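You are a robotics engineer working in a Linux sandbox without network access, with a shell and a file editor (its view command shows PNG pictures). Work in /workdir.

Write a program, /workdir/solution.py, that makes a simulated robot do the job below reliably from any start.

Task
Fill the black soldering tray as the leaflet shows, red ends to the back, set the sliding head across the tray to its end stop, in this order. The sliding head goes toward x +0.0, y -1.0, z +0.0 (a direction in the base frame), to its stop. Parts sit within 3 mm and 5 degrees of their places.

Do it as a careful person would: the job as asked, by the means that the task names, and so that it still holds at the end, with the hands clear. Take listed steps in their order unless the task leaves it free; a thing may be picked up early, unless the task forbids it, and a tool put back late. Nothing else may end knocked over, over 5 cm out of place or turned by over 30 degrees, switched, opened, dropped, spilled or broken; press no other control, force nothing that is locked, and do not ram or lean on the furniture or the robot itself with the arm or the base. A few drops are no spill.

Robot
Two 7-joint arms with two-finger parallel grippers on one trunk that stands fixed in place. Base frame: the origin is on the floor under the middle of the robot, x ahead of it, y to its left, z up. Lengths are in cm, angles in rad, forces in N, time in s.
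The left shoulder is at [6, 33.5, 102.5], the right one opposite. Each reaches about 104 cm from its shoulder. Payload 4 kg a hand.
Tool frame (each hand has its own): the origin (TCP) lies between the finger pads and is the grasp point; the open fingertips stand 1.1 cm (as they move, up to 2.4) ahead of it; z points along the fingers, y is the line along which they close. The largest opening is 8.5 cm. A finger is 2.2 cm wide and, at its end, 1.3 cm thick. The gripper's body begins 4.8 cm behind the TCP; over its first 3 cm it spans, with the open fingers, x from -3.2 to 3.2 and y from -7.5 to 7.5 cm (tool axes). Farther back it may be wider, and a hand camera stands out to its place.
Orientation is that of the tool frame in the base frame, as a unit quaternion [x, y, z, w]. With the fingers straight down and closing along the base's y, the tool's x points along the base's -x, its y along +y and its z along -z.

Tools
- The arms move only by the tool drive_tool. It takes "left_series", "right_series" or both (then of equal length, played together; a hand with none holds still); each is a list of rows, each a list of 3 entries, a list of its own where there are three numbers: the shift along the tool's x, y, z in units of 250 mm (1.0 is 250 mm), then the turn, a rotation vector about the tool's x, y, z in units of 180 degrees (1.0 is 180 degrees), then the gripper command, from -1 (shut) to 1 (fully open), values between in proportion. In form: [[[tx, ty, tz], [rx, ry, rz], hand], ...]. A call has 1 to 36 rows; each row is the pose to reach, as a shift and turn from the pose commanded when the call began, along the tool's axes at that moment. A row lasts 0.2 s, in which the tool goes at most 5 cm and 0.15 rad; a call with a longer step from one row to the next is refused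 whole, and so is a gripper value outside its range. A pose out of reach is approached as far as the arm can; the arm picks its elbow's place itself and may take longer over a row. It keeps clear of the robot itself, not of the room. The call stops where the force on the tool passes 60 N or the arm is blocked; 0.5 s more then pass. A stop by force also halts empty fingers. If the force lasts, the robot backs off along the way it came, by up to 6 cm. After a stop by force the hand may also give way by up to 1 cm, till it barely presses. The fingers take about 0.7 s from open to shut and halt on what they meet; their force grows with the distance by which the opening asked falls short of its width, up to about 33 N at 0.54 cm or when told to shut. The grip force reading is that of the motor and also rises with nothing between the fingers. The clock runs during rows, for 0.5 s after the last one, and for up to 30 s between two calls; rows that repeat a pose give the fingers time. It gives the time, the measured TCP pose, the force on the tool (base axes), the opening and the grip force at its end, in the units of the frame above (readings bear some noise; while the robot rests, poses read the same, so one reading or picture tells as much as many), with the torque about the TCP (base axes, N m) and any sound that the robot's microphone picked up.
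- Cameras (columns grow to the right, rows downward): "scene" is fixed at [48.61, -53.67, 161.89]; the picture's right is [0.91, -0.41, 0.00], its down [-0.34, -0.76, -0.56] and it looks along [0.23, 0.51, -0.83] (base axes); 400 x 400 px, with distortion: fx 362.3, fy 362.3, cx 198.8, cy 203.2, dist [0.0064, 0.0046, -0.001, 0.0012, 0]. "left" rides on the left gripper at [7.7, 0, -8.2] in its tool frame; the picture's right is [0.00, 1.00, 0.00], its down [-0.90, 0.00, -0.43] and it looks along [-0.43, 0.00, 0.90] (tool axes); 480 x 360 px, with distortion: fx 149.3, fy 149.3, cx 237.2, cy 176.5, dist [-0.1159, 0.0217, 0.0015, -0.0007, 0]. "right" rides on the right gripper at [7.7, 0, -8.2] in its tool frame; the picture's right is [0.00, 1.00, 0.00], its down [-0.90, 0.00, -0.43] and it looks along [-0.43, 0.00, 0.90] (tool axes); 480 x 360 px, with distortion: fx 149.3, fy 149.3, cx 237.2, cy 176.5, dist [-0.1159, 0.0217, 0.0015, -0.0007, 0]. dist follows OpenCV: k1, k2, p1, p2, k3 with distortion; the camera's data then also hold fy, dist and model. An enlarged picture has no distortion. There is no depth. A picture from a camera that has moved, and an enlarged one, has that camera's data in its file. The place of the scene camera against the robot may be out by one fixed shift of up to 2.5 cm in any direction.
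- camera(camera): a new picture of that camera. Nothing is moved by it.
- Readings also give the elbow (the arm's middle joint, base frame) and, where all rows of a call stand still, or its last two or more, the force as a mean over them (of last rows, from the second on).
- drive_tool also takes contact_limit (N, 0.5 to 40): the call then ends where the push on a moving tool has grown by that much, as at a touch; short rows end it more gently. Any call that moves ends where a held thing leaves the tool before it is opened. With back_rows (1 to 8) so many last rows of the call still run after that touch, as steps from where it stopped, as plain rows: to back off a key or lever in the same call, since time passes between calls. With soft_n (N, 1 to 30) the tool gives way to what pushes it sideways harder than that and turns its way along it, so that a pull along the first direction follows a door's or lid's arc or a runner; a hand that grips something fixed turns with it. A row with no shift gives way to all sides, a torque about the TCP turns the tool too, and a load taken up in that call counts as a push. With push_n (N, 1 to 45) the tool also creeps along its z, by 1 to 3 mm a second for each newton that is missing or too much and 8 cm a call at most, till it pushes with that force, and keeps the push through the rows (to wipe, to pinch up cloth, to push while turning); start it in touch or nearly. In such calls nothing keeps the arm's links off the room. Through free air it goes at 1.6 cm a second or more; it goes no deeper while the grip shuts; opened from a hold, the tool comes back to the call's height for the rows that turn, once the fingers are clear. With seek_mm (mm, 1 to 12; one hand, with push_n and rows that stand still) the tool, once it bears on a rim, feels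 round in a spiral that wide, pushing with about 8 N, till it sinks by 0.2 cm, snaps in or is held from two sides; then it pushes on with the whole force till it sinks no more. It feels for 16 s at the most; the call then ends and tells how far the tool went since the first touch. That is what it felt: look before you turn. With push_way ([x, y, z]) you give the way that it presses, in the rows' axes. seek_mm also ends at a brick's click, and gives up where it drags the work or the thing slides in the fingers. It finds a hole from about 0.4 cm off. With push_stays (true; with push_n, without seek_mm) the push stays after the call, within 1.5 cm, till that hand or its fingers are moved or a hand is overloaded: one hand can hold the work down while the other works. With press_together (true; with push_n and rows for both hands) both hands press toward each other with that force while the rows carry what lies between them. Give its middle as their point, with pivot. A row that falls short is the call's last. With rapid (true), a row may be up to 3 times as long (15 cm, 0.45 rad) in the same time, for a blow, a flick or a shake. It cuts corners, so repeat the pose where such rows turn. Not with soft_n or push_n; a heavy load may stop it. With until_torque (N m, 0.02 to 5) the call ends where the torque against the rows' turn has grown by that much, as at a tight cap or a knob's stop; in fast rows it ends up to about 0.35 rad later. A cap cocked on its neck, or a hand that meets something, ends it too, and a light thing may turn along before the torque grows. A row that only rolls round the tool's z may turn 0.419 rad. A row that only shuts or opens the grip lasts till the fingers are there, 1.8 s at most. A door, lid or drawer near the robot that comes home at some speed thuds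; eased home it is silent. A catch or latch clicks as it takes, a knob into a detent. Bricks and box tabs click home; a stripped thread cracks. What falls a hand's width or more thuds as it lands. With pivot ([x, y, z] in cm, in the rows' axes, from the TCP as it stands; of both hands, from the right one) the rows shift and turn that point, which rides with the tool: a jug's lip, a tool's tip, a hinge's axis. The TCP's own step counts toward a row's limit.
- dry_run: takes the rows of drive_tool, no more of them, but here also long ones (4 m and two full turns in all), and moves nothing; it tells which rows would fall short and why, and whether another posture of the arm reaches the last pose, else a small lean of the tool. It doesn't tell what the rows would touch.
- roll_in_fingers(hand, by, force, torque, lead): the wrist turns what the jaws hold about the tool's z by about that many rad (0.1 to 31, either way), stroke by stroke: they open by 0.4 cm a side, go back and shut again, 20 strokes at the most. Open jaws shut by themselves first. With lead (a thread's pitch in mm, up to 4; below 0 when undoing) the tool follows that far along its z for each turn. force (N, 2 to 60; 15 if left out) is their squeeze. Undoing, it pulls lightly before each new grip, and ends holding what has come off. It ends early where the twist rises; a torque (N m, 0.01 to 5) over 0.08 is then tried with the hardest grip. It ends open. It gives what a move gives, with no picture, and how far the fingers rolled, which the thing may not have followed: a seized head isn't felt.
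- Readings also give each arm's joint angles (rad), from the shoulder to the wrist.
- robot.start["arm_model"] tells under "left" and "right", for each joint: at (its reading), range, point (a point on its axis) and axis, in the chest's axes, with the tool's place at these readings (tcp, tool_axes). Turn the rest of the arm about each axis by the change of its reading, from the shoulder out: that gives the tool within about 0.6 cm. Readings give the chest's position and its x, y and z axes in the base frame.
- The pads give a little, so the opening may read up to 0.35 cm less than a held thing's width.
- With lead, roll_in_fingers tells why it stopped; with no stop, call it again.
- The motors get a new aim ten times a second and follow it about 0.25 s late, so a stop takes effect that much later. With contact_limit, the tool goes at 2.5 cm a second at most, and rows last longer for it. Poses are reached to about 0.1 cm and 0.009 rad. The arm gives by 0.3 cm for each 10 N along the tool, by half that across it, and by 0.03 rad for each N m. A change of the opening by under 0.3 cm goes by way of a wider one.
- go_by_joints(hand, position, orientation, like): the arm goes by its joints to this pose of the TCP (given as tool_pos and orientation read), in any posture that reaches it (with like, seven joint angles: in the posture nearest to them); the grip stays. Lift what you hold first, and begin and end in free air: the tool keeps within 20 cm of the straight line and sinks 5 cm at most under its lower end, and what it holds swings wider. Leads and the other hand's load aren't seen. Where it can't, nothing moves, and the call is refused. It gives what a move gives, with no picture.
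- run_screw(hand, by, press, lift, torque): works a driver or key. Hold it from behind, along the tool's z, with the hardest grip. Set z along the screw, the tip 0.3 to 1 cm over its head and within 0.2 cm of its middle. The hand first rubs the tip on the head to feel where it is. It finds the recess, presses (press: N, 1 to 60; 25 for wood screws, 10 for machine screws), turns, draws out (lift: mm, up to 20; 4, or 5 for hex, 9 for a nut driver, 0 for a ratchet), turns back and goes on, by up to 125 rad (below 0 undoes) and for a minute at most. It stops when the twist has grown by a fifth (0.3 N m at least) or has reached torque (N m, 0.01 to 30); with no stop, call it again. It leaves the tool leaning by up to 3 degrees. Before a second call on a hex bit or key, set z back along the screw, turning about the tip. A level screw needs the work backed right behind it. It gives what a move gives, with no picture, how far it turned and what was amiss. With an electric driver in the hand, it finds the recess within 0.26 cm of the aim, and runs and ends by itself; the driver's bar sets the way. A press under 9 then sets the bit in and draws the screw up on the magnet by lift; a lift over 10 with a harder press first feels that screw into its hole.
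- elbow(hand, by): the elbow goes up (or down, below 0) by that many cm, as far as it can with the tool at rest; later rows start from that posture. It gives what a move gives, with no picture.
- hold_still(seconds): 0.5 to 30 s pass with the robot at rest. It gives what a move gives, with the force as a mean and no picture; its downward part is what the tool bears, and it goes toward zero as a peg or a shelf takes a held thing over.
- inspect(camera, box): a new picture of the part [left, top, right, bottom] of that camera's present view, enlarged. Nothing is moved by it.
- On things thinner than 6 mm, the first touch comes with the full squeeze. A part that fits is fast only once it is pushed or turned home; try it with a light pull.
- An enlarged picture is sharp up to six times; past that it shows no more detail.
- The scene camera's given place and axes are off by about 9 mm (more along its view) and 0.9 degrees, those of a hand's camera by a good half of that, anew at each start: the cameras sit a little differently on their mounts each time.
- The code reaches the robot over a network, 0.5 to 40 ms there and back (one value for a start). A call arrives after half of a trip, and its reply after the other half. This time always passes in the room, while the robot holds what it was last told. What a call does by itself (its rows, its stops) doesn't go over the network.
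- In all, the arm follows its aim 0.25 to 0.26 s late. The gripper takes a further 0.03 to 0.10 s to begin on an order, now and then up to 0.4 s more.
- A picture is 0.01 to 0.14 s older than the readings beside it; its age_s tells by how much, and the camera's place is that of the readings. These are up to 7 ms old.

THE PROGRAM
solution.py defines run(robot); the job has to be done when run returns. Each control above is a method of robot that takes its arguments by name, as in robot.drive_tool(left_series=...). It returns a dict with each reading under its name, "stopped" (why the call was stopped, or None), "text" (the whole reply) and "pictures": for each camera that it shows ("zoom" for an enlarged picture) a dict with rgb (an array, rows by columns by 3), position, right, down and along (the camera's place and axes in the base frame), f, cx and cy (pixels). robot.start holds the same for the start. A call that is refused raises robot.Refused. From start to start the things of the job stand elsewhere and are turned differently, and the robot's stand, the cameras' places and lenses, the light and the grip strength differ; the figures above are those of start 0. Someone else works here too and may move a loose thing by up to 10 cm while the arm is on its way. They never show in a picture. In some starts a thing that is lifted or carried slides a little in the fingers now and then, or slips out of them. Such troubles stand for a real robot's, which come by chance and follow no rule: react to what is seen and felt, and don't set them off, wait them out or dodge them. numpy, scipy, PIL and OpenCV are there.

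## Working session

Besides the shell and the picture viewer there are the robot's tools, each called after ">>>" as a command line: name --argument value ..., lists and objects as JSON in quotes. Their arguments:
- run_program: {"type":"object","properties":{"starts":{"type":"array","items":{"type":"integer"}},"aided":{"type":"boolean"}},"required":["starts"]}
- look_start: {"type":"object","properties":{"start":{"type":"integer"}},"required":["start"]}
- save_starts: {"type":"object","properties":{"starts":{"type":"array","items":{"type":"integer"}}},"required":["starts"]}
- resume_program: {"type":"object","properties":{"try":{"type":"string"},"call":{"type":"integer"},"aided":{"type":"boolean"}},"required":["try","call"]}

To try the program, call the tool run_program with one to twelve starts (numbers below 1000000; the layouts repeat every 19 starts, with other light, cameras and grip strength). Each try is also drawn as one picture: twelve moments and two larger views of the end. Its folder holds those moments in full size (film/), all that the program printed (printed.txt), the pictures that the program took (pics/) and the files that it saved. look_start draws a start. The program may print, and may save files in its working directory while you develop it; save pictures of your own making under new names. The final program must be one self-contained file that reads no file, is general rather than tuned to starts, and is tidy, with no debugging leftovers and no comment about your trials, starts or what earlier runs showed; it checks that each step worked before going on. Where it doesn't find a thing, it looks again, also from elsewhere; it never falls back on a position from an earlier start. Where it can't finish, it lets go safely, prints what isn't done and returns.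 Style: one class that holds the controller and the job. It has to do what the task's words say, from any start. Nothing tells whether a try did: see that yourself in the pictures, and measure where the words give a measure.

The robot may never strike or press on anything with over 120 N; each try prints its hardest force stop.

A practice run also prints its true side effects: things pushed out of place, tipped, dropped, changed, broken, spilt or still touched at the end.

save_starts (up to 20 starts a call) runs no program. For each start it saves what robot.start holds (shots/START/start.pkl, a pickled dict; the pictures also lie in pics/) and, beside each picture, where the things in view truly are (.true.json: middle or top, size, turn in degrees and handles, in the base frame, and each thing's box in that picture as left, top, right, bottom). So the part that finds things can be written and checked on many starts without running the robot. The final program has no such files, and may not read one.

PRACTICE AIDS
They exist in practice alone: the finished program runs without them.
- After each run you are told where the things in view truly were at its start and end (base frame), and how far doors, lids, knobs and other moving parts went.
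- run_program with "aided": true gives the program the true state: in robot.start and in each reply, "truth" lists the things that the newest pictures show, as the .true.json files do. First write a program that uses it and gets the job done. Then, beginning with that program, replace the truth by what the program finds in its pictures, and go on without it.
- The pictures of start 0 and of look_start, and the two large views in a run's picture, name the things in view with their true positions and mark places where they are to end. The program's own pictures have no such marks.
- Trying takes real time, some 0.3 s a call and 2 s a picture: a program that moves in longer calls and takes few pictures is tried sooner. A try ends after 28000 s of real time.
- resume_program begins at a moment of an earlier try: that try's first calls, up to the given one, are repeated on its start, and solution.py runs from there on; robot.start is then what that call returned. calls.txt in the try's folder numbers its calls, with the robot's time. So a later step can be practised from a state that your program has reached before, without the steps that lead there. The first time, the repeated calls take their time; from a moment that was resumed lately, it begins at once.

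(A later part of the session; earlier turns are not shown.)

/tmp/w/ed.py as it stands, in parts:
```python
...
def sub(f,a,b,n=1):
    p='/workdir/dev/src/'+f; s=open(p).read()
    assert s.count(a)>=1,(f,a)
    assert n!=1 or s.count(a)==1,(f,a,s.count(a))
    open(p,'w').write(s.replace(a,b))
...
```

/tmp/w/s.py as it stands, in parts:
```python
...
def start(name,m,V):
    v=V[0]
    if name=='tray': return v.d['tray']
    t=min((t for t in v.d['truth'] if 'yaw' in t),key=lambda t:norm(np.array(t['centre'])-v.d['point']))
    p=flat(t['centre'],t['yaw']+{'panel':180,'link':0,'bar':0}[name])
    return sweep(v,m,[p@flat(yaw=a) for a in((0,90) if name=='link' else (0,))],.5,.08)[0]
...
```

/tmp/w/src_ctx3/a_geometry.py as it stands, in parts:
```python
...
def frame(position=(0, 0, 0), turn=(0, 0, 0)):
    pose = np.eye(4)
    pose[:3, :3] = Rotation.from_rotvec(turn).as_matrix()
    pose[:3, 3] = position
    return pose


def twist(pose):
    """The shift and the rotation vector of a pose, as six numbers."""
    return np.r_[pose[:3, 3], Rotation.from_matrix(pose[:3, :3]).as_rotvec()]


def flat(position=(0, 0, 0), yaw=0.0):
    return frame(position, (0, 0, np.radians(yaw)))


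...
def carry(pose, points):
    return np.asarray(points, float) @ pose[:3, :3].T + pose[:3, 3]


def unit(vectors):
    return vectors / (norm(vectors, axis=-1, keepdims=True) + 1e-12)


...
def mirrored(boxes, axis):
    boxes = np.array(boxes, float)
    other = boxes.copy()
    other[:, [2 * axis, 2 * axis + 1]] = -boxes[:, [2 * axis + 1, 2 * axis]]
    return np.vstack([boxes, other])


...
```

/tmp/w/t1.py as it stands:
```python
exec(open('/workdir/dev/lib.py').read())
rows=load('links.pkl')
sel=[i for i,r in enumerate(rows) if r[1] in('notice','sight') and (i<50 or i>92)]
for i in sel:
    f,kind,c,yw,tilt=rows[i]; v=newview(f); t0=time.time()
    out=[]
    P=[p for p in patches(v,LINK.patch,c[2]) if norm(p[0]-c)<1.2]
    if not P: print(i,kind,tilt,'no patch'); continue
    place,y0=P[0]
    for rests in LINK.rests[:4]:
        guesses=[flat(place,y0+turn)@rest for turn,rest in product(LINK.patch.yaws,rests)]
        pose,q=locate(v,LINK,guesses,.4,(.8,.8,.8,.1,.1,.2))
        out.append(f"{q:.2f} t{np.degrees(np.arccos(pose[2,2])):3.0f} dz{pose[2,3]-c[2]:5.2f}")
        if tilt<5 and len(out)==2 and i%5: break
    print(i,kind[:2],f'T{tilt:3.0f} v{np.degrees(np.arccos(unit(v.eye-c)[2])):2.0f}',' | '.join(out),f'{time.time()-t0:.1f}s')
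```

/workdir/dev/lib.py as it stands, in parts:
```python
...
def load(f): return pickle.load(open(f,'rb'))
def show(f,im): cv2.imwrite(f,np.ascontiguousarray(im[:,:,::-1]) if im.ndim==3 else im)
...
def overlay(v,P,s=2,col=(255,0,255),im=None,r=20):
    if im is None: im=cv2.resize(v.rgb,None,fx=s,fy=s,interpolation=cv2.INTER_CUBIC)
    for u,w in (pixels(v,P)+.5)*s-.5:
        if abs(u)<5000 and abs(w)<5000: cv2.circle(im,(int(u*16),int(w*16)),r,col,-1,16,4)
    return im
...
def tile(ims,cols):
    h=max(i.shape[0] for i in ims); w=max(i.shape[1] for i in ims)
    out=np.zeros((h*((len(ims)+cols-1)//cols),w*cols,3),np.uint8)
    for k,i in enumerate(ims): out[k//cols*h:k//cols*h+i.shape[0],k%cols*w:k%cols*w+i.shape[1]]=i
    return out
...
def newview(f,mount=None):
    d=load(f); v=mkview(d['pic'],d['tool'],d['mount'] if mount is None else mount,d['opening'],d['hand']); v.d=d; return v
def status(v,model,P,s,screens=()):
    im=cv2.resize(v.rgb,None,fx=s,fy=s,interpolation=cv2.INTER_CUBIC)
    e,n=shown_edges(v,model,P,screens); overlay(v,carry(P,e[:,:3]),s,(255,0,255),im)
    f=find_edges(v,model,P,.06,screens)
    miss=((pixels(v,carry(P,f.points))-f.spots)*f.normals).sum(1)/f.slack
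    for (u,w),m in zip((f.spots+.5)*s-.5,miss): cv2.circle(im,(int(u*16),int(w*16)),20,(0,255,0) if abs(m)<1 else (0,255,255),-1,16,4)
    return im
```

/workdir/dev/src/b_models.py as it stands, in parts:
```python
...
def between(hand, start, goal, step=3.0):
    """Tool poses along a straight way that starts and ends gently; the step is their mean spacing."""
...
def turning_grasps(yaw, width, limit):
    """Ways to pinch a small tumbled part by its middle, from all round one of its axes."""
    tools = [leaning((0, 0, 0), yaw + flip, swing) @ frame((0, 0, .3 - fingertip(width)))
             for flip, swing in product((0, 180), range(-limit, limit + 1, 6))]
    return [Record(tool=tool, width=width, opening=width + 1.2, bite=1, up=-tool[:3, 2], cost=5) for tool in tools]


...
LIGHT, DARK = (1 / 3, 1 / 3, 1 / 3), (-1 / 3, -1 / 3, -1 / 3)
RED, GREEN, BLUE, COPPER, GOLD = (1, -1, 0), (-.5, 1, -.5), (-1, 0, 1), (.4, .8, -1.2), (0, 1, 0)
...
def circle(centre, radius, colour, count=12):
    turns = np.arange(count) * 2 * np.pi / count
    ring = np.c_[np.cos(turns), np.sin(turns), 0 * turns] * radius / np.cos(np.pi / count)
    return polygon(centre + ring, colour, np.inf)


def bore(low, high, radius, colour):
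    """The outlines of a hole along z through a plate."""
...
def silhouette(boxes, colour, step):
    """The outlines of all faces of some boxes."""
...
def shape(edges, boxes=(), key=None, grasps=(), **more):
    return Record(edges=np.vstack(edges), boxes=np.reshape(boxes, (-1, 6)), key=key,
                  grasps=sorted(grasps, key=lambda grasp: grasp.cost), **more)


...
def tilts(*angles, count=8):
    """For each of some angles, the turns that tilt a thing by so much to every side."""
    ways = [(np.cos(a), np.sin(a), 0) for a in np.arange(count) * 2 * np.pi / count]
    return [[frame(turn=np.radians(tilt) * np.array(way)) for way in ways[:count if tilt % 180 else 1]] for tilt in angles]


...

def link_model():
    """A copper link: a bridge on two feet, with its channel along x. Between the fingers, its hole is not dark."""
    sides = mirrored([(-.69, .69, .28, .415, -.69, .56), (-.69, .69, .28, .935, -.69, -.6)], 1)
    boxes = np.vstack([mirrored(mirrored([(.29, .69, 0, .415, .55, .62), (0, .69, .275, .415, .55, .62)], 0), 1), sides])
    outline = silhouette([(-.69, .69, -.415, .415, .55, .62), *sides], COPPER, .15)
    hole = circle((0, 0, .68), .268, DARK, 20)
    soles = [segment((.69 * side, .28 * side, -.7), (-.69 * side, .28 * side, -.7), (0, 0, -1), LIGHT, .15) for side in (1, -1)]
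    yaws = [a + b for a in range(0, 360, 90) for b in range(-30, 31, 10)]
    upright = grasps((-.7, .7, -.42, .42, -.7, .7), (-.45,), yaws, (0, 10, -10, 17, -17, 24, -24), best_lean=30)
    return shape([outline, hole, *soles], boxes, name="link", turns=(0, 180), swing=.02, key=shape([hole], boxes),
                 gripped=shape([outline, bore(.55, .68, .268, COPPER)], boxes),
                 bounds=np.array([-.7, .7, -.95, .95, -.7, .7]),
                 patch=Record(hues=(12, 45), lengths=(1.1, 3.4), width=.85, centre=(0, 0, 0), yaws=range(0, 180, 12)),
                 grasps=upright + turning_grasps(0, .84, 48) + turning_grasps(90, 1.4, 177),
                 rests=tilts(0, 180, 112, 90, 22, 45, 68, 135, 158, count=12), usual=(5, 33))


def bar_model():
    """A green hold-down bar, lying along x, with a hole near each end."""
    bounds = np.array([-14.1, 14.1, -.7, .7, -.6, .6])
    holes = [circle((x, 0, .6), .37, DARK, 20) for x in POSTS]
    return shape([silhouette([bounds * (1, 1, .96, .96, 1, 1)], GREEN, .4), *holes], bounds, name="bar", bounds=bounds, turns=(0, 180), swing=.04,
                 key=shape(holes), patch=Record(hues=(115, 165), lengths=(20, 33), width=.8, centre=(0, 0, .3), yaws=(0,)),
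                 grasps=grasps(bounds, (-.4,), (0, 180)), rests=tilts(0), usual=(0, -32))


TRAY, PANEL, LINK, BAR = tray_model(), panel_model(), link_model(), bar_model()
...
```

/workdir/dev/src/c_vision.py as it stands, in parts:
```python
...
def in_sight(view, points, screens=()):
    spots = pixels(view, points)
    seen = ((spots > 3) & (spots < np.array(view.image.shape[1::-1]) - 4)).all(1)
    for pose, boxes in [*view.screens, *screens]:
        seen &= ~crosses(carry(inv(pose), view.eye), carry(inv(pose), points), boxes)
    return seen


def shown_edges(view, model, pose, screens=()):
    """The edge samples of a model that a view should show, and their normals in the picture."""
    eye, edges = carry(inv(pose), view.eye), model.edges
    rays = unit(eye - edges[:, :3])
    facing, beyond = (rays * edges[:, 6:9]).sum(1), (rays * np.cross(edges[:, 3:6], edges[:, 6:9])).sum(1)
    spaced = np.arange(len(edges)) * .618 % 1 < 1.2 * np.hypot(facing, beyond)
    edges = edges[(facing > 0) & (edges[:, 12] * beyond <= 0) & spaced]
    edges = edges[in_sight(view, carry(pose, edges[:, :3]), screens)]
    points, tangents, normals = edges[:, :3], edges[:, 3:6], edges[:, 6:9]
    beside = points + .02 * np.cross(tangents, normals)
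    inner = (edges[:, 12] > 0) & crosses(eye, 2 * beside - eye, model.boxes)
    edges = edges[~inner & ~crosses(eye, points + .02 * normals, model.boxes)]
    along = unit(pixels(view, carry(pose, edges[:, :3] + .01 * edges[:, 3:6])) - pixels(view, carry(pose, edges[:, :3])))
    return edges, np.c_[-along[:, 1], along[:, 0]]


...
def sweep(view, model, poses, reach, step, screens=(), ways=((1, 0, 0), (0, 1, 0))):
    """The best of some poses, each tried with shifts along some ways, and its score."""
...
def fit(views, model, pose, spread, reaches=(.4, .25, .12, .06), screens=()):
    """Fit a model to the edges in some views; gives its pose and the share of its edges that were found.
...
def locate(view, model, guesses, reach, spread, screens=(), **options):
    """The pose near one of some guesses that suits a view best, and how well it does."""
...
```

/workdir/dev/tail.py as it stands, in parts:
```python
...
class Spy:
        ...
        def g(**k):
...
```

View /tmp/w/g.png

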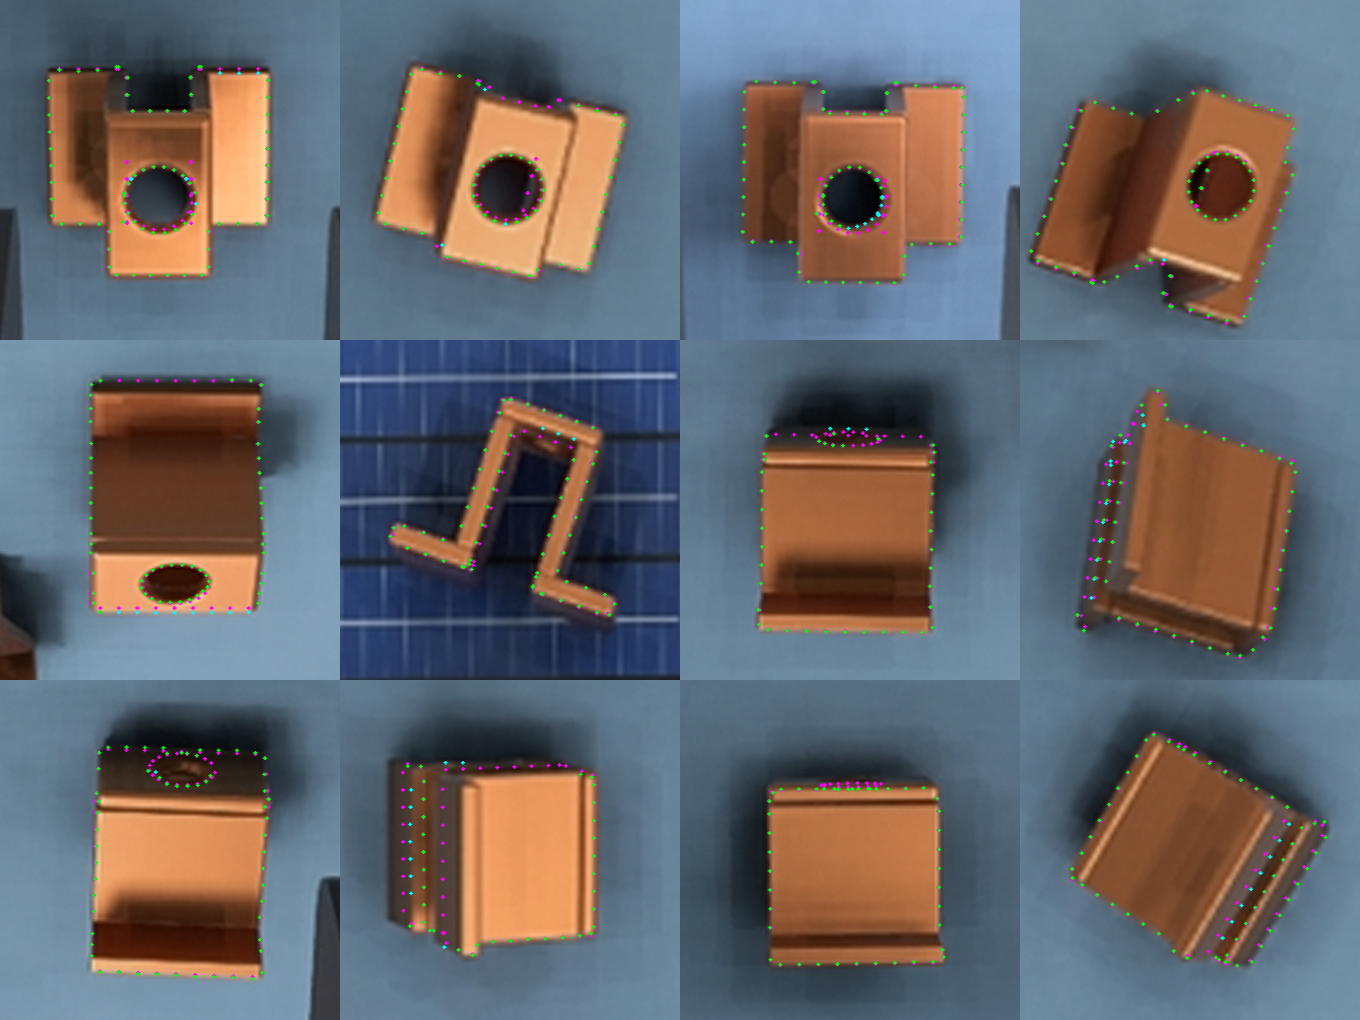

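```bash
cd /tmp/w; cat > e2.py <<'E'
from ed import *
between('b_models.py','def link_model','def bar_model','''def link_model():
    """A copper link: a bridge on two feet, with its channel along x. Between the fingers, its hole is not dark."""
    sides = mirrored([(-.69, .69, .28, .415, -.69, .56), (-.69, .69, .28, .935, -.69, -.6)], 1)
    boxes = np.vstack([(-.69, .69, -.415, .415, .55, .64), sides])
    pierced = mirrored(mirrored([(.29, .69, 0, .415, .55, .64), (0, .69, .275, .415, .55, .64)], 0), 1)
    outline, hole = silhouette(boxes, COPPER, .15), circle((0, 0, .68), .268, DARK, 20)
    yaws = [a + b for a in range(0, 360, 90) for b in range(-30, 31, 10)]
    upright = grasps((-.7, .7, -.42, .42, -.7, .7), (-.45,), yaws, (0, 10, -10, 17, -17, 24, -24), best_lean=30)
    return shape([outline, hole], boxes, name="link", turns=(0, 180), swing=.02, key=shape([hole]),
                 gripped=shape([outline, bore(.55, .68, .268, COPPER)], np.vstack([pierced, sides])),
                 bounds=np.array([-.7, .7, -.95, .95, -.7, .7]),
                 patch=Record(hues=(12, 45), lengths=(1.1, 3.4), width=.85, centre=(0, 0, 0), yaws=range(0, 180, 10)),
                 grasps=upright + turning_grasps(0, .84, 48) + turning_grasps(90, 1.4, 177),
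                 rests=[*tilts(0, 180), *tilts(113, count=2), *tilts(90, count=4), *tilts(25, 50, 70, 135, 155)],
                 usual=(5, 33))


''')
sub('c_vision.py','edges = edges[(facing > 0) & (edges[:, 12] * beyond <= 0) & spaced]','edges = edges[np.where(edges[:, 12], (facing > 0) & (beyond <= 0), facing > .35) & spaced]')
E
python3 e2.py; sed -i 's/for rests in LINK.rests\[:4\]/for rests in LINK.rests[:4]/; s/if tilt<5 and len(out)==2 and i%5: break/if tilt<5 and len(out)==1: break/' t1.py; python3 t1.py > t1.txt; grep -v 'T  0' t1.txt; grep 'T  0' t1.txt | awk '{for(i=1;i<=NF;i++) if($i ~ /^[01]\.[0-9][0-9]$/){print $i; break}}' | sort | tr '\n' ' '
cat > t3.py <<'E'
exec(open('/workdir/dev/lib.py').read())
rows=load('links.pkl')
for i,(f,kind,c,yw,tilt) in enumerate(rows):
    if kind=='seat' or i in(108,137):
        v=newview(f); T=v.d['tray']; S=T@flat((0,9.3,.53),90)
        for m in (LINK,LINK.gripped):
            pose,q=locate(v,m,[S],.4,(.3,.3,.05,.03,.03,.1)); print(i,round(q,2),twist(inv(S)@pose))
for i,(f,kind,c,yw,tilt) in enumerate(rows):
    if kind=='held' and (i<50 or i>92):
        v=newview(f); H=v.tool@v.d['hold'][1]; ways=[unit(np.cross(v.tool[:3,1],(0,0,1)))]
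        out=[]
        for m,z in ((LINK.gripped,.03),(LINK.gripped,.3)):
            pose,q=locate(v,m,[H],.3,(.3,.1,z,.01,.03,.01),ways=ways); out.append(f'{q:.2f} {twist(inv(H)@pose)[:3].round(2)}')
        print(i,f[14:24],f't{tilt:.0f}','hz',v.d['hold'][1][:3,3].round(2),'tr',(c-H[:3,3]).round(2),*out)
E
python3 t3.py
```

```text
26 no T180 v 4 0.74 t  4 dz 1.34 | 0.98 t179 dz 0.24 | 0.88 t123 dz 0.87 | 0.78 t 92 dz-0.01 0.5s
27 si T180 v18 0.16 t  7 dz-0.08 | 0.91 t179 dz 0.10 | 0.57 t112 dz-0.14 | 0.54 t 92 dz 0.47 0.5s
28 no T180 v 4 0.71 t  3 dz 1.27 | 0.98 t179 dz 0.10 | 0.78 t121 dz 1.09 | 0.62 t 91 dz 0.01 0.4s
29 si T180 v18 0.31 t  4 dz 0.69 | 0.95 t179 dz-0.03 | 0.46 t111 dz-0.07 | 0.50 t 91 dz 0.12 0.5s
30 no T180 v 3 0.73 t  3 dz 1.22 | 0.98 t179 dz 0.02 | 0.90 t121 dz 1.01 | 0.65 t 91 dz-0.12 0.4s
98 no T113 v 8 0.26 t  4 dz-1.95 | 0.57 t176 dz 0.45 | 1.00 t116 dz-0.06 | 0.83 t 88 dz 0.35 0.4s
101 no T 90 v 9 0.47 t  7 dz 1.38 | 0.57 t174 dz 0.34 | 0.59 t103 dz-0.05 | 0.94 t 86 dz 0.05 0.5s
109 si T113 v53 0.83 t  5 dz 0.05 | 0.92 t176 dz-0.04 | 0.88 t114 dz-0.01 | 0.94 t 89 dz 0.26 0.5s
110 no T113 v 8 0.27 t  4 dz-1.93 | 0.51 t176 dz 0.60 | 1.00 t116 dz 0.03 | 0.90 t 90 dz 0.28 0.4s
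111 si T113 v37 0.31 t  5 dz 0.20 | 0.75 t178 dz-0.08 | 0.98 t110 dz 0.01 | 0.73 t 91 dz 0.12 0.5s
112 no T113 v 8 0.21 t  7 dz-0.38 | 0.64 t175 dz 0.60 | 1.00 t116 dz-0.09 | 0.90 t 89 dz 0.21 0.5s
113 si T113 v17 0.35 t 10 dz 0.28 | 0.82 t178 dz-0.43 | 1.00 t114 dz-0.10 | 0.96 t105 dz 0.13 0.4s
114 no T113 v22 0.17 t  4 dz-2.25 | 0.55 t173 dz-0.72 | 0.85 t111 dz-0.56 | 0.61 t 85 dz 0.18 0.5s
116 sight 0 no patch
119 si T113 v14 0.29 t  3 dz 0.48 | 0.84 t177 dz-0.51 | 1.00 t114 dz-0.02 | 0.98 t103 dz 0.06 0.5s
120 no T113 v 8 0.30 t 11 dz-0.95 | 0.59 t166 dz-1.90 | 0.90 t114 dz 0.10 | 0.58 t 87 dz 0.48 0.4s
121 si T113 v29 0.26 t  1 dz 0.04 | 0.62 t176 dz-0.12 | 1.00 t115 dz-0.04 | 0.59 t 90 dz 0.36 0.5s
174 sight 0 no patch
0.84 0.87 0.88 0.88 0.88 0.88 0.88 0.89 0.89 0.89 0.89 0.90 0.90 0.90 0.90 0.90 0.90 0.90 0.90 0.91 0.91 0.91 0.91 0.91 0.91 0.92 0.92 0.92 0.92 0.92 0.93 0.93 0.93 0.94 0.94 0.94 0.94 0.94 0.95 0.95 0.95 0.95 0.95 0.95 0.95 0.95 0.95 0.96 0.96 0.96 0.96 0.97 0.97 0.97 0.97 0.97 0.97 0.98 0.98 0.98 0.98 0.98 0.98 0.99 0.99 1.00 1.00 1.00 1.00 1.00 1.00 1.00 1.00 1.00 1.00 1.00 47 0.76 [-0.037  0.247  0.009 -0.01   0.001 -0.039]
47 0.69 [-0.041  0.243  0.006 -0.001  0.001 -0.048]
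107 0.71 [ 0.263 -0.006  0.02  -0.011  0.005  0.01 ]
107 0.56 [ 0.268  0.045  0.003 -0.025  0.023 -0.005]
108 0.78 [ 0.053  0.032  0.016  0.005 -0.007 -0.014]
108 0.71 [ 0.056  0.04   0.01  -0.001 -0.002 -0.005]
136 0.8 [-0.034 -0.017  0.022 -0.01   0.007  0.004]
136 0.72 [-0.027 -0.034  0.019  0.013  0.017  0.014]
137 0.86 [ 0.021 -0.081  0.002 -0.02   0.003 -0.007]
137 0.72 [ 0.017 -0.074  0.002 -0.024 -0.001 -0.004]
5 020_start1 t0 hz [-0.09  0.    2.15] tr [-0.24  0.07 -0.06] 0.91 [ 0.06  0.01 -0.  ] 0.88 [ 0.08  0.01 -0.06]
8 020_start1 t3 hz [-0.11  0.    2.2 ] tr [ 0.04  0.08 -0.66] 0.42 [ 0.32  0.   -0.02] 0.70 [ 0.07 -0.   -0.55]
9 020_start1 t3 hz [ 0.13 -0.    2.35] tr [ 0.02  0.24 -0.5 ] 0.57 [-0.03 -0.01 -0.02] 0.81 [-0.2  -0.03 -0.47]
12 020_start1 t2 hz [-0.08  0.    2.11] tr [-0.14 -0.03  0.14] 0.85 [-0.04  0.01 -0.  ] 0.85 [-0.02  0.02 -0.04]
15 020_start1 t0 hz [-0.14  0.    2.18] tr [-0.05 -0.12  0.21] 0.75 [-0.02  0.01 -0.  ] 0.77 [ 0.    0.01 -0.04]
18 020_start1 t1 hz [-0.14  0.    2.16] tr [0.05 0.24 0.4 ] 0.89 [ 0.04  0.03 -0.  ] 0.89 [ 0.07  0.03 -0.07]
21 020_start1 t1 hz [-0.08  0.    2.14] tr [-0.14 -0.12  0.04] 0.86 [-0.09  0.01 -0.  ] 0.86 [-0.09  0.01 -0.  ]
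25 020_start1 t6 hz [-0.14  0.    2.17] tr [-0.05 -0.02 -0.88] 0.41 [-0.5  -0.22 -0.01] 0.47 [-0.24 -0.01 -0.54]
32 020_start1 t0 hz [-0.1   0.    2.18] tr [-0.05  0.16  0.02] 0.89 [ 0.01  0.02 -0.  ] 0.88 [ 0.04  0.02 -0.06]
35 020_start1 t0 hz [-0.11  0.    2.18] tr [-0.04 -0.01 -0.27] 0.81 [ 0.08  0.   -0.01] 0.80 [-0.01 -0.   -0.22]
40 020_start1 t1 hz [-0.09  0.    2.16] tr [ 0.03  0.08 -0.06] 0.58 [ 0.04 -0.02 -0.01] 0.63 [-0.1  -0.02 -0.28]
46 020_start6 t0 hz [-0.1   0.    2.17] tr [ 0.31 -0.22 -0.1 ] 0.92 [-0.06 -0.02 -0.  ] 0.92 [-0.06 -0.02 -0.01]
49 020_start6 t1 hz [-0.08  0.    2.17] tr [-0.16 -0.03  0.19] 0.86 [-0.01 -0.02  0.  ] 0.86 [-0.   -0.02  0.02]
100 021_start1 t1 hz [-0.33  0.    2.31] tr [-0.12 -0.08  0.05] 0.78 [-0.09  0.01  0.  ] 0.78 [-0.09  0.01  0.02]
103 021_start1 t13 hz [0.45 0.   2.48] tr [-0.02  0.03 -0.83] 0.40 [-0.26 -0.27 -0.  ] 0.43 [-0.18 -0.25 -0.37]
106 021_start1 t0 hz [-0.28  0.    2.26] tr [-0.04 -0.06 -0.24] 0.76 [-0.03 -0.01 -0.  ] 0.76 [-0.04 -0.01 -0.04]
124 021_start1 t1 hz [-0.31  0.    2.26] tr [-0.12  0.17  0.32] 0.83 [-0.07  0.   -0.  ] 0.83 [-0.05  0.   -0.07]
125 021_start1 t0 hz [-0.27  0.    2.3 ] tr [ 0.12 -0.1   0.12] 0.68 [-0.    0.01 -0.  ] 0.70 [ 0.01  0.01 -0.04]
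126 021_start1 t1 hz [-0.26  0.    2.3 ] tr [0.03 0.01 0.14] 0.72 [-0.01  0.01 -0.  ] 0.71 [-0.    0.01 -0.02]
127 021_start1 t1 hz [-0.25  0.    2.28] tr [-0.02  0.01  0.15] 0.66 [-0.    0.01 -0.  ] 0.64 [ 0.01  0.01 -0.04]
128 021_start1 t4 hz [-0.47  0.01  2.51] tr [ 0.05 -0.2   0.42] 0.30 [-0.28 -0.    0.  ] 0.30 [-0.28 -0.   -0.  ]
134 021_start6 t0 hz [-0.26  0.    2.32] tr [-0.15  0.26  0.27] 0.68 [ 0.01 -0.   -0.  ] 0.65 [ 0.03 -0.   -0.07]
135 021_start6 t2 hz [-0.43 -0.    2.53] tr [-0.05 -0.19  0.4 ] 0.68 [-0.01  0.01  0.  ] 0.71 [-0.04  0.01  0.08]
139 021_start6 t0 hz [-0.27  0.    2.24] tr [-0.25 -0.04 -0.1 ] 0.62 [-0.02  0.   -0.  ] 0.58 [ 0.08  0.   -0.25]
140 021_start6 t0 hz [-0.32  0.01  2.32] tr [ 0.03 -0.05  0.07] 0.57 [-0.01 -0.   -0.  ] 0.59 [ 0.06  0.   -0.18]
143 021_start6 t2 hz [-0.28  0.    2.25] tr [-0.06 -0.02 -0.12] 0.69 [-0.07 -0.   -0.01] 0.69 [ 0.03  0.   -0.3 ]
144 021_start6 t2 hz [-0.5   0.    2.63] tr [0.02 0.03 0.2 ] 0.70 [-0.01  0.   -0.  ] 0.72 [ 0.01  0.   -0.06]
145 021_start6 t2 hz [-0.72  0.01  2.92] tr [ 0.01 -0.15  0.58] 0.56 [0.01 0.   0.  ] 0.57 [-0.06  0.01  0.18]
146 021_start6 t0 hz [-0.74  0.01  2.9 ] tr [ 0.02 -0.21  0.69] 0.57 [0.   0.01 0.  ] 0.54 [-0.04  0.01  0.1 ]
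147 021_start6 t3 hz [-0.7   0.02  2.8 ] tr [ 0.15 -0.13  0.49] 0.63 [ 0.01 -0.02 -0.  ] 0.64 [ 0.01 -0.01 -0.02]
150 021_start6 t1 hz [-0.3   0.    2.28] tr [-0.25 -0.12 -0.22] 0.52 [-0.15  0.   -0.  ] 0.54 [-0.07 -0.   -0.21]
153 021_start6 t1 hz [-0.22  0.    2.26] tr [-0.14  0.15 -0.11] 0.57 [-0.03  0.   -0.01] 0.55 [ 0.03  0.   -0.21]
154 021_start6 t1 hz [-0.43  0.01  2.58] tr [-0.05 -0.1   0.28] 0.50 [-0.01 -0.   -0.  ] 0.50 [-0. -0. -0.]
155 021_start6 t1 hz [-0.44 -0.01  2.59] tr [ 0.08 -0.03  0.24] 0.55 [ 0.    0.01 -0.  ] 0.54 [ 0.02  0.02 -0.06]
156 021_start6 t1 hz [-0.43  0.01  2.57] tr [ 0.07 -0.05  0.26] 0.75 [ 0. -0. -0.] 0.68 [ 0.01 -0.   -0.03]
159 021_start6 t1 hz [-0.27  0.    2.24] tr [ 0.04 -0.03 -0.12] 0.63 [-0.11  0.   -0.01] 0.63 [-0.02  0.   -0.24]
162 021_start6 t0 hz [-0.11  0.    2.17] tr [-0.05 -0.03  0.09] 0.79 [ 0.07 -0.01  0.  ] 0.79 [ 0.06 -0.01  0.01]
163 021_start6 t0 hz [-0.17 -0.    2.14] tr [0.01 0.06 0.17] 0.66 [-0.  0. -0.] 0.64 [ 0.01  0.   -0.02]
164 021_start6 t0 hz [-0.16 -0.    2.14] tr [0.09 0.07 0.06] 0.60 [ 0.  0. -0.] 0.60 [ 0.03  0.   -0.04]
165 021_start6 t0 hz [-0.17  0.    2.13] tr [ 0.05 -0.12  0.03] 0.69 [-0.01 -0.   -0.  ] 0.73 [ 0.04 -0.   -0.09]
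166 021_start6 t0 hz [-0.19  0.    2.16] tr [ 0.06 -0.21  0.12] 0.75 [-0.  0. -0.] 0.74 [ 0.04  0.   -0.07]
169 021_start6 t0 hz [-0.04  0.    2.1 ] tr [ 0.13 -0.03  0.07] 0.90 [ 0.09 -0.   -0.  ] 0.92 [ 0.01 -0.   -0.09]
170 021_start6 t0 hz [-0.    0.    2.14] tr [-0.07 -0.03 -0.03] 0.87 [ 0.01  0.   -0.01] 0.94 [-0.17  0.   -0.18]
171 021_start6 t1 hz [-0.07  0.    2.22] tr [ 0.07 -0.06  0.09] 0.88 [ 0.01  0.   -0.  ] 0.87 [-0.06  0.   -0.08]
172 021_start6 t1 hz [-0.11  0.    2.26] tr [ 0.05 -0.08  0.12] 0.96 [ 0.02 -0.    0.  ] 0.96 [ 0.03 -0.    0.01]
177 021_start6 t1 hz [-0.25  0.    2.25] tr [-0.15  0.07 -0.2 ] 0.64 [-0.   -0.01 -0.01] 0.64 [-0.09 -0.01 -0.25]
178 021_start6 t1 hz [-0.44  0.01  2.49] tr [-0.04 -0.04  0.23] 0.69 [ 0.    0.01 -0.  ] 0.66 [-0.03  0.01 -0.09]
179 021_start6 t1 hz [-0.54  0.01  2.6 ] tr [ 0.05 -0.13  0.32] 0.59 [-0.  0.  0.] 0.62 [ 0.03 -0.    0.08]
180 021_start6 t1 hz [-0.46  0.    2.5 ] tr [-0.01 -0.1   0.26] 0.62 [ 0. -0. -0.] 0.62 [-0.02 -0.01 -0.05]
181 021_start6 t4 hz [-0.76  0.01  2.8 ] tr [-0.11 -0.2   0.65] 0.68 [-0.01 -0.    0.  ] 0.30 [-0.29  0.01 -0.77]
184 021_start6 t1 hz [0.08 0.   2.15] tr [0.04 0.05 0.16] 0.84 [ 0.02 -0.    0.  ] 0.84 [ 0.   -0.   -0.02]
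185 021_start6 t1 hz [0.13 0.01 2.1 ] tr [ 0.02 -0.02 -0.06] 0.92 [ 0.01  0.01 -0.  ] 0.92 [-0.02  0.01 -0.03]
186 021_start6 t1 hz [ 0.13 -0.01  2.09] tr [ 0.04 -0.02 -0.11] 0.90 [ 0. -0. -0.] 0.93 [-0.01 -0.   -0.01]
187 021_start6 t1 hz [ 0.14 -0.    2.07] tr [-0.04  0.02 -0.05] 0.92 [-0.   -0.   -0.01] 0.90 [-0.07 -0.   -0.07]
190 021_start6 t1 hz [-0.28  0.    2.25] tr [-0.06 -0.12 -0.3 ] 0.67 [ 0.03  0.   -0.01] 0.62 [-0.05  0.   -0.23]
191 021_start6 t2 hz [-0.77 -0.    2.86] tr [ 0.01 -0.4   0.37] 0.59 [ 0.01 -0.01  0.  ] 0.61 [ 0.02 -0.01  0.02]
192 021_start6 t2 hz [-0.73  0.01  2.83] tr [ 0.03 -0.22  0.58] 0.58 [ 0.   -0.01 -0.  ] 0.58 [-0.02 -0.01 -0.07]
195 021_start6 t1 hz [0.13 0.   2.18] tr [ 0.23  0.07 -0.02] 0.92 [-0.02 -0.    0.01] 0.93 [ 0.03 -0.    0.05]
196 021_start6 t1 hz [0.18 0.   2.08] tr [-0.03  0.08 -0.08] 0.90 [-0.    0.   -0.01] 0.91 [-0.05  0.   -0.06]
197 021_start6 t1 hz [ 0.17 -0.    2.1 ] tr [-0.   -0.01 -0.01] 0.90 [-0. -0. -0.] 0.89 [-0.03 -0.   -0.03]
198 021_start6 t1 hz [ 0.17 -0.    2.08] tr [ 0.04  0.06 -0.06] 0.91 [-0.    0.   -0.01] 0.92 [-0.04 -0.   -0.04]
201 021_start6 t1 hz [-0.29  0.    2.25] tr [ 0.04 -0.03 -0.02] 0.58 [ 0.05 -0.01 -0.01] 0.62 [-0.08 -0.01 -0.37]
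```

```bash
cd /workdir/runs; for r in 020_start1 020_start6 021_start1 021_start6; do echo $r; grep -E 'INSERT' $r/log.txt | awk '{printf "%s:%s:%s ", substr($3,1,1),$5,$7}'; echo; done; for r in 021_start1 021_start6; do grep -A3 'PLAN.*link' $r/log.txt | grep -E 'PLAN|drive' | cut -c1-190 | awk '/PLAN/{p=$0;n=0;next}{if(n++==0){match($0,/q=\[[^]]*\]/); print substr(p,8,90), substr($0,RSTART,RLENGTH)}}' | head -16; done; python3 - <<'E'
import pickle,numpy as np
d=pickle.load(open('/workdir/shots/0/start.pkl','rb'))
for j in d['arm_model']['left']['joints'] if isinstance(d['arm_model']['left'],dict) and 'joints' in d['arm_model']['left'] else [d['arm_model']['left']]: print(j)
E
```

```text
020_start1
p:0:-0.0 p:0:0.013 p:0:0.006 p:0:0.023 p:0:0.01 p:0:0.009 p:0:0.008 p:0:-0.005 
020_start6
p:0:0.011 p:0:0.021 p:0:0.008 p:0:0.001 p:0:-0.008 p:0:-0.004 p:0:-0.001 p:0:0.02 l:0:0.01 
021_start1
p:0:0.004 p:0:0.001 p:0:0.003 p:0:0.006 p:0:0.005 p:0:-0.0 p:0:0.01 p:0:0.008 l:0:0.027 l:0:0.3 l:0:1.53 l:0.1:1.364 l:0.15:1.368 
021_start6
p:0:0.007 p:0:0.002 p:0:0.014 p:0:0.009 p:0:0.008 p:0:0.011 p:0:0.01 p:0:0.002 l:0:0.49 l:0.1:-0.007 l:0:1.467 l:0:1.606 l:0.1:1.117 l:0.15:1.021 l:0:1.346 l:0.1:1.344 l:0.15:1.313 l:0:1.362 l:0.1:1.431 l:0.15:1.433 l:0.1:1.376 l:0:1.676 l:0.1:1.502 l:0.15:1.415 l:0.1:1.54 l:0:1.204 l:0.1:1.269 l:0.15:1.26 l:0.1:1.147 l:0:1.771 l:0.1:1.679 l:0.15:1.587 l:0.1:1.678 l:0:0.861 l:0:1.655 l:0.1:1.711 l:0.15:1.742 l:0.1:1.681 
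left link [64.875 31.708 74.428] cost 9.563 room 0.9 att [ -5. -18. -13.] 0.84 2.0 [0.078  q=[-0.1, 0.7, -0.1, 1.7, -0.1, 0.4, 0.4]
left link [72.879 33.429 74.902] cost 9.604 room 0.9 att [ -5. -19. -13.] 0.84 2.0 [0.022  q=[-0.1, 0.9, -0.1, 1.4, -0.1, 0.6, 0.4]
left link [88.003 27.958 75.082] cost 12.38 room 0.9 att [-15. -17. -15.] 0.84 1.8 [-1.227 q=[-0.1, 1.3, -0.1, 0.4, -0.2, 1.1, 0.4]
left link [76.426 30.934 74.84 ] cost 9.019 room 0.9 att [-21.   0. -90.] 0.84 2.0 [0.001  q=[-0.2, 1.3, -0.5, 0.5, 0.1, 1.4, 1.6]
left link [65.565 31.661 74.867] cost 26.42 room -0.005 att [-19.  13.  61.] 1.4 2.6 [0.78 q=[-0.1, 1.2, 0.2, 0.7, -0.4, 1.6, -0.8]
left link [65.553 31.607 74.956] cost 25.961 room 0.071 att [-9.  7. 61.] 1.4 2.6 [0.49  0 q=[0.0, 1.0, 0.2, 1.0, -0.4, 1.3, -0.8]
left link [65.427 31.661 74.866] cost 26.653 room 0.435 att [ 38. -20.  59.] 1.4 2.6 [-1.3 q=[1.0, 1.1, 0.9, 1.6, -0.1, 0.6, -1.4]
left link [68.32  31.597 74.446] cost 23.78 room 0.492 att [  -2.    1. -113.] 1.4 2.6 [0. q=[-0.2, 1.0, -0.3, 1.1, 0.3, 1.1, 1.8]
left link [68.152 31.571 74.911] cost 18.289 room 0.801 att [-29.  14.  68.] 1.4 2.6 [0.94 q=[-0.2, 1.4, 0.0, 0.4, -0.4, 1.8, -0.8]
left link [68.579 32.11  74.634] cost 17.644 room 0.9 att [-24.   9.  68.] 1.4 2.6 [0.654  q=[-0.2, 1.2, 0.1, 0.6, -0.4, 1.6, -0.9]
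left link [68.398 31.604 74.799] cost 18.308 room 0.726 att [ -19.    6. -111.] 1.4 2.6 [0 q=[-0.3, 1.2, -0.5, 0.8, 0.1, 1.4, 2.0]
left link [65.396 30.077 74.393] cost 25.174 room 0.321 att [12. -1. 80.] 1.4 2.6 [-0.091  q=[0.4, 0.9, 0.5, 1.2, -0.3, 1.0, -1.0]
left link [65.464 34.248 75.037] cost 19.947 room 0.836 att [  9.   1. -91.] 1.4 2.6 [0.04 q=[-0.0, 0.9, -0.2, 1.2, 0.3, 1.1, 1.3]
left link [65.478 35.683 74.36 ] cost 9.787 room 0.9 att [  0. -19.  -2.] 0.84 2.0 [ 0.057 q=[-0.0, 0.7, 0.0, 1.7, -0.1, 0.4, 0.2]
left link [67.71 33.93 74.5 ] cost 9.749 room 0.9 att [  3. -20.   6.] 0.84 2.0 [-0.02 -0. q=[0.2, 0.8, 0.3, 1.6, -0.3, 0.4, 0.1]
left link [71.978 35.932 74.934] cost 9.793 room 0.9 att [  0. -20.   1.] 0.84 2.0 [-0.028 q=[-0.0, 0.8, 0.1, 1.5, -0.1, 0.5, 0.1]
left link [70.496 30.824 74.8  ] cost 8.981 room 0.9 att [-20.  -0. -90.] 0.84 2.0 [-0.002 q=[-0.3, 1.1, -0.6, 0.9, 0.2, 1.2, 1.6]
left link [70.481 30.494 74.753] cost 8.967 room 0.9 att [-20.  -0. -90.] 0.84 2.0 [-0.022 q=[-0.3, 1.1, -0.6, 0.9, 0.2, 1.2, 1.6]
left link [70.277 30.053 74.822] cost 8.95 room 0.9 att [-20.  -0. -90.] 0.84 2.0 [-0.009  q=[-0.3, 1.1, -0.6, 1.0, 0.2, 1.2, 1.6]
left link [70.22  29.818 74.769] cost 8.944 room 0.9 att [-20.   0. -91.] 0.84 2.0 [0.014  q=[-0.3, 1.1, -0.6, 1.0, 0.2, 1.2, 1.6]
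left link [77.903 36.288 74.87 ] cost 9.911 room 0.9 att [ 8. -8. 44.] 0.84 2.0 [-0.026 -0 q=[0.1, 1.1, 0.3, 0.8, -0.1, 1.1, -0.7]
left link [70.258 29.181 74.736] cost 11.142 room 0.9 att [-5. -0. 89.] 0.84 2.0 [-0.011 - q=[0.2, 1.0, 0.6, 1.0, -0.6, 1.2, -1.3]
left link [61.115 28.68  73.959] cost 18.335 room 0.9 att [-11.  -5.  22.] 0.84 2.2 [0.567 q=[-0.1, 0.8, 0.1, 1.5, -0.4, 0.8, 0.0]
left link [61.044 28.673 74.663] cost 9.509 room 0.9 att [  -4.   20. -170.] 0.84 2.0 [0.0 q=[-0.2, 1.1, -0.5, 0.9, 0.3, 1.6, 2.6]
left link [70.068 28.736 74.846] cost 11.466 room 0.9 att [-10.  -0.  90.] 0.84 2.0 [-0.01 q=[0.1, 1.0, 0.4, 1.0, -0.6, 1.2, -1.3]
left link [61.    28.303 74.927] cost 9.497 room 0.9 att [  -3.   20. -171.] 0.84 2.0 [-0. q=[-0.2, 1.1, -0.6, 1.0, 0.4, 1.5, 2.6]
left link [70.067 27.991 74.691] cost 11.44 room 0.9 att [-10.  -0.  90.] 0.84 2.0 [-0.033 q=[0.2, 1.0, 0.4, 1.0, -0.5, 1.2, -1.3]
left link [60.986 28.252 74.88 ] cost 9.494 room 0.9 att [  -3.   20. -171.] 0.84 2.0 [ 0. q=[-0.2, 1.1, -0.6, 1.0, 0.4, 1.5, 2.6]Traceback (most recent call last):
  File "<stdin>", line 3, in <module>
KeyError: 'arm_model'
```

```bash
cd /tmp/w; python3 - <<'E'
import json,glob,numpy as np,collections
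R=collections.defaultdict(list)
for f in sorted(glob.glob('/workdir/shots/*/pics/*scene*.true.json')):
    d=json.load(open(f)); d=d if isinstance(d,list) else d.get('things',d)
    for t in d:
        n=t['name']
        for k in('solar','link','bar'):
            if k in n: n=k
        R[n].append(list(t.get('centre',t.get('top',[0,0,0])))+list(t.get('size',[0,0,0]))+[t.get('yaw',0)])
for n,v in R.items():
    v=np.array(v,float); print(n[:40],len(v),v.min(0).round(1),v.max(0).round(1))
E
python3 - <<'E'
import cv2,numpy as np,glob
fs=[glob.glob(f'/workdir/shots/{k}/pics/*scene.png')[0] for k in (0,7,12)]
cv2.imwrite('/tmp/w/g.png',np.hstack([cv2.resize(cv2.imread(f),None,fx=1.3,fy=1.3,interpolation=cv2.INTER_CUBIC) for f in fs]))
E
```

```text
solar 152 [  53.5  -23.8   75.5    5.8    3.6    0.3 -180. ] [ 57.7  33.8  75.5   5.8   3.6   0.3 180. ]
link 68 [ 60.2  19.5  74.7   1.4   1.9   1.4 -33. ] [93.8 37.7 74.7  1.4  1.9  1.4 42. ]
bar 38 [ 64.3 -39.9  74.6  28.2   1.4   1.2 -21. ] [ 81.1 -27.6  74.6  28.2   1.4   1.2  23. ]
sliding head 19 [76.1 21.  85.6  0.   0.   0.   0. ] [76.1 21.  85.6  0.   0.   0.   0. ]
long panel board 15 [ 53.7   0.2  74.7  53.    6.8   1.4 -93. ] [ 57.4  10.4  74.7  53.    6.8   1.4 -88. ]
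red test lead 6 [59.5 47.8 74.3  0.   0.   0.   0. ] [59.5 47.8 74.3  0.   0.   0.   0. ]
red plug 2 [57.6 55.2 74.6  1.2  1.2  5.6  0. ] [61.4 55.2 74.6  1.2  1.2  5.6  0. ]
yellow test lead 1 [68.5 47.8 74.3  0.   0.   0.   0. ] [68.5 47.8 74.3  0.   0.   0.   0. ]
```

View /tmp/w/g.png

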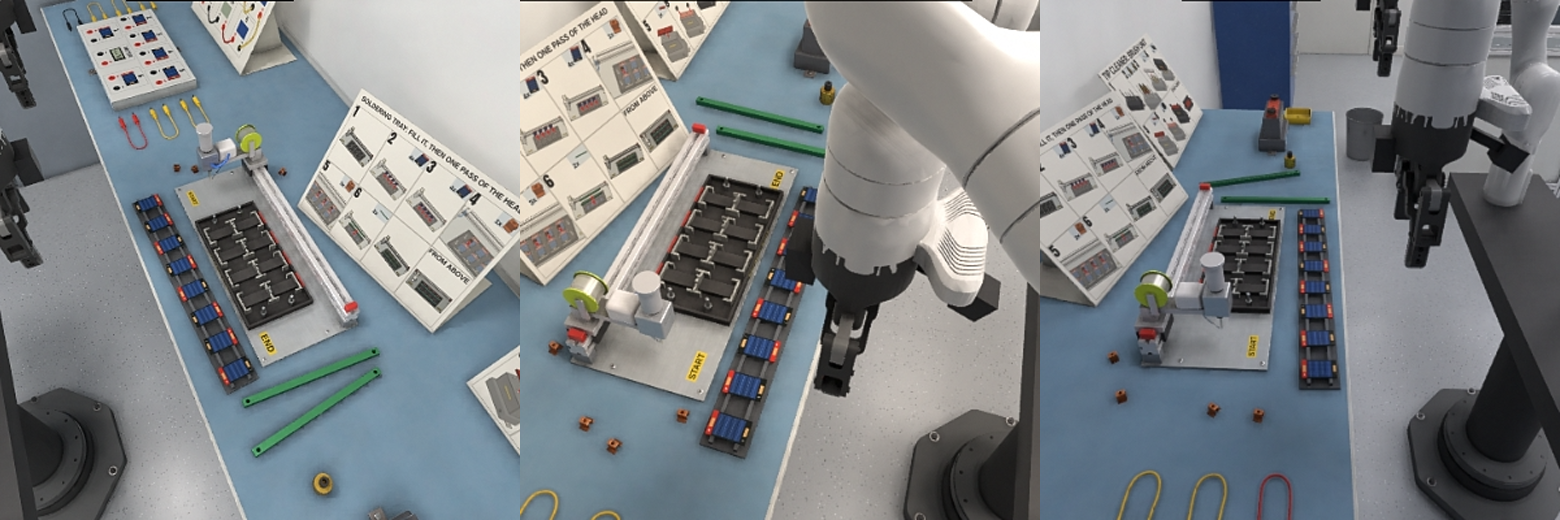

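```bash
cd /tmp/w; cat > h3.py <<'E'
exec(open('/workdir/dev/lib.py').read())
V=[newview(f'/workdir/runs/023_start6/v{k:03d}.pkl') for k in (13,14)]
T=V[0].d['tray']
for v in V: v.screens=[]
for y,x,z in ((24.6,10.05,11.2),):
  for r in (2.45,2.5,2.55,2.6):
    m=shape([circle((0,0,0),r,(0,1,-1),40)]); P=T@frame((x,y,z),(-np.pi/2,0,0))
    P,q=fit(V,m,P,(.3,.3,.3,.001,.001,.001)); print(r,q,carry(inv(T),P[:3,3]))
ims=[status(v,m,P,1.3) for v in V]
fs=[f for f in sorted(glob.glob('/workdir/runs/021_start6/v*.pkl'))[:60] if load(f)['who'] in('survey','calibrate')]
for f in fs:
    v=newview(f); v.screens=[]
    if in_sight(v,P[None,:3,3])[0]:
        print(f,carry(inv(T),v.eye)); ims.append(overlay(v,np.vstack([carry(P,m.edges[:,:3]+(0,0,dz)) for dz in (0,-3.2)]),1.3))
show('g.png',tile(ims[:6],2))
E
python3 h3.py
```

```text
2.45 0.3333333333333333 [10.244 24.374 11.343]
2.5 0.42857142857142855 [10.233 24.344 11.261]
2.55 0.7419354838709677 [10.217 24.359 11.219]
2.6 0.734375 [10.284 24.259 11.141]
```

View /tmp/w/g.png

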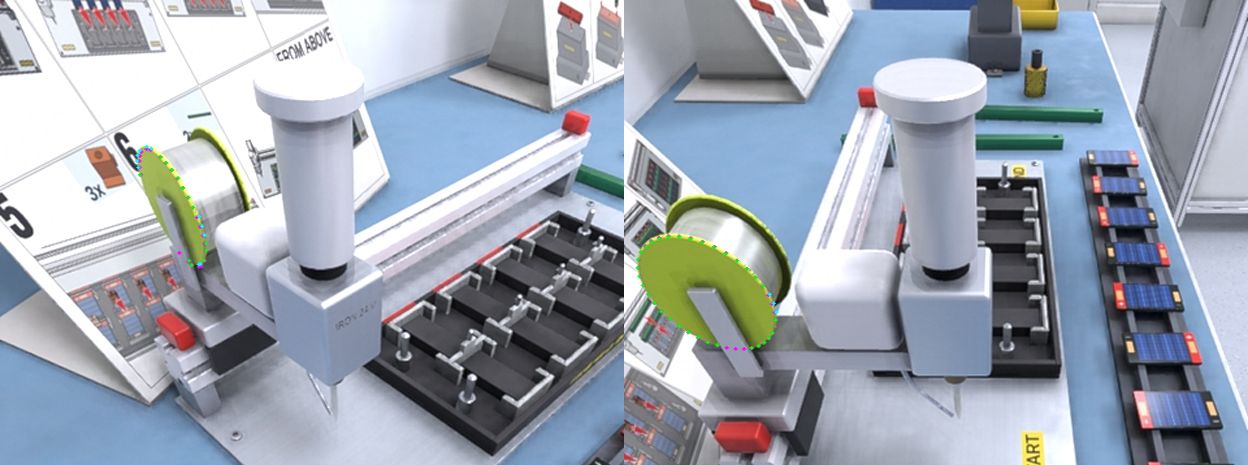

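```bash
cd /tmp/w; cat > h4.py <<'E'
exec(open('/workdir/dev/lib.py').read())
m=shape([circle((0,0,0),1.9,LIGHT,40)]); ims=[]
for f in sorted(glob.glob('/workdir/runs/0[012][0-9]_start*/v*.pkl')):
    d=load(f)
    if d.get('who') not in('survey','run') or d.get('tray') is None: continue
    v=newview(f); v.screens=v.screens[:1]; T=d['tray']; P0=T@flat((0,23,17.95))
    if in_sight(v,carry(P0,m.edges[:,:3])).mean()>.8 and carry(v.world,P0[:3,3])[2]>3:
        P,_=sweep(v,m,[P0],3,.1,ways=[T[:3,1]]); P,q=fit([v],m,P,(.3,.5,.2,.001,.001,.001)); print(f[14:],carry(inv(T),v.eye).round(),round(q,2),twist(inv(P0)@P)[:3])
        ims.append(status(v,m,P,1))
print(len(ims)); show('g.png',tile(ims[::max(1,len(ims)//6)][:6],3))
E
python3 h4.py | tail -22
```

```text
023_start6/v012.pkl [-18.  23.  23.] 0.0 [-0.  0.  0.]
023_start6/v013.pkl [-15.  36.  23.] 0.0 [-0.  0.  0.]
023_start6/v014.pkl [-2. 42. 23.] 0.0 [-0.  0.  0.]
3
```

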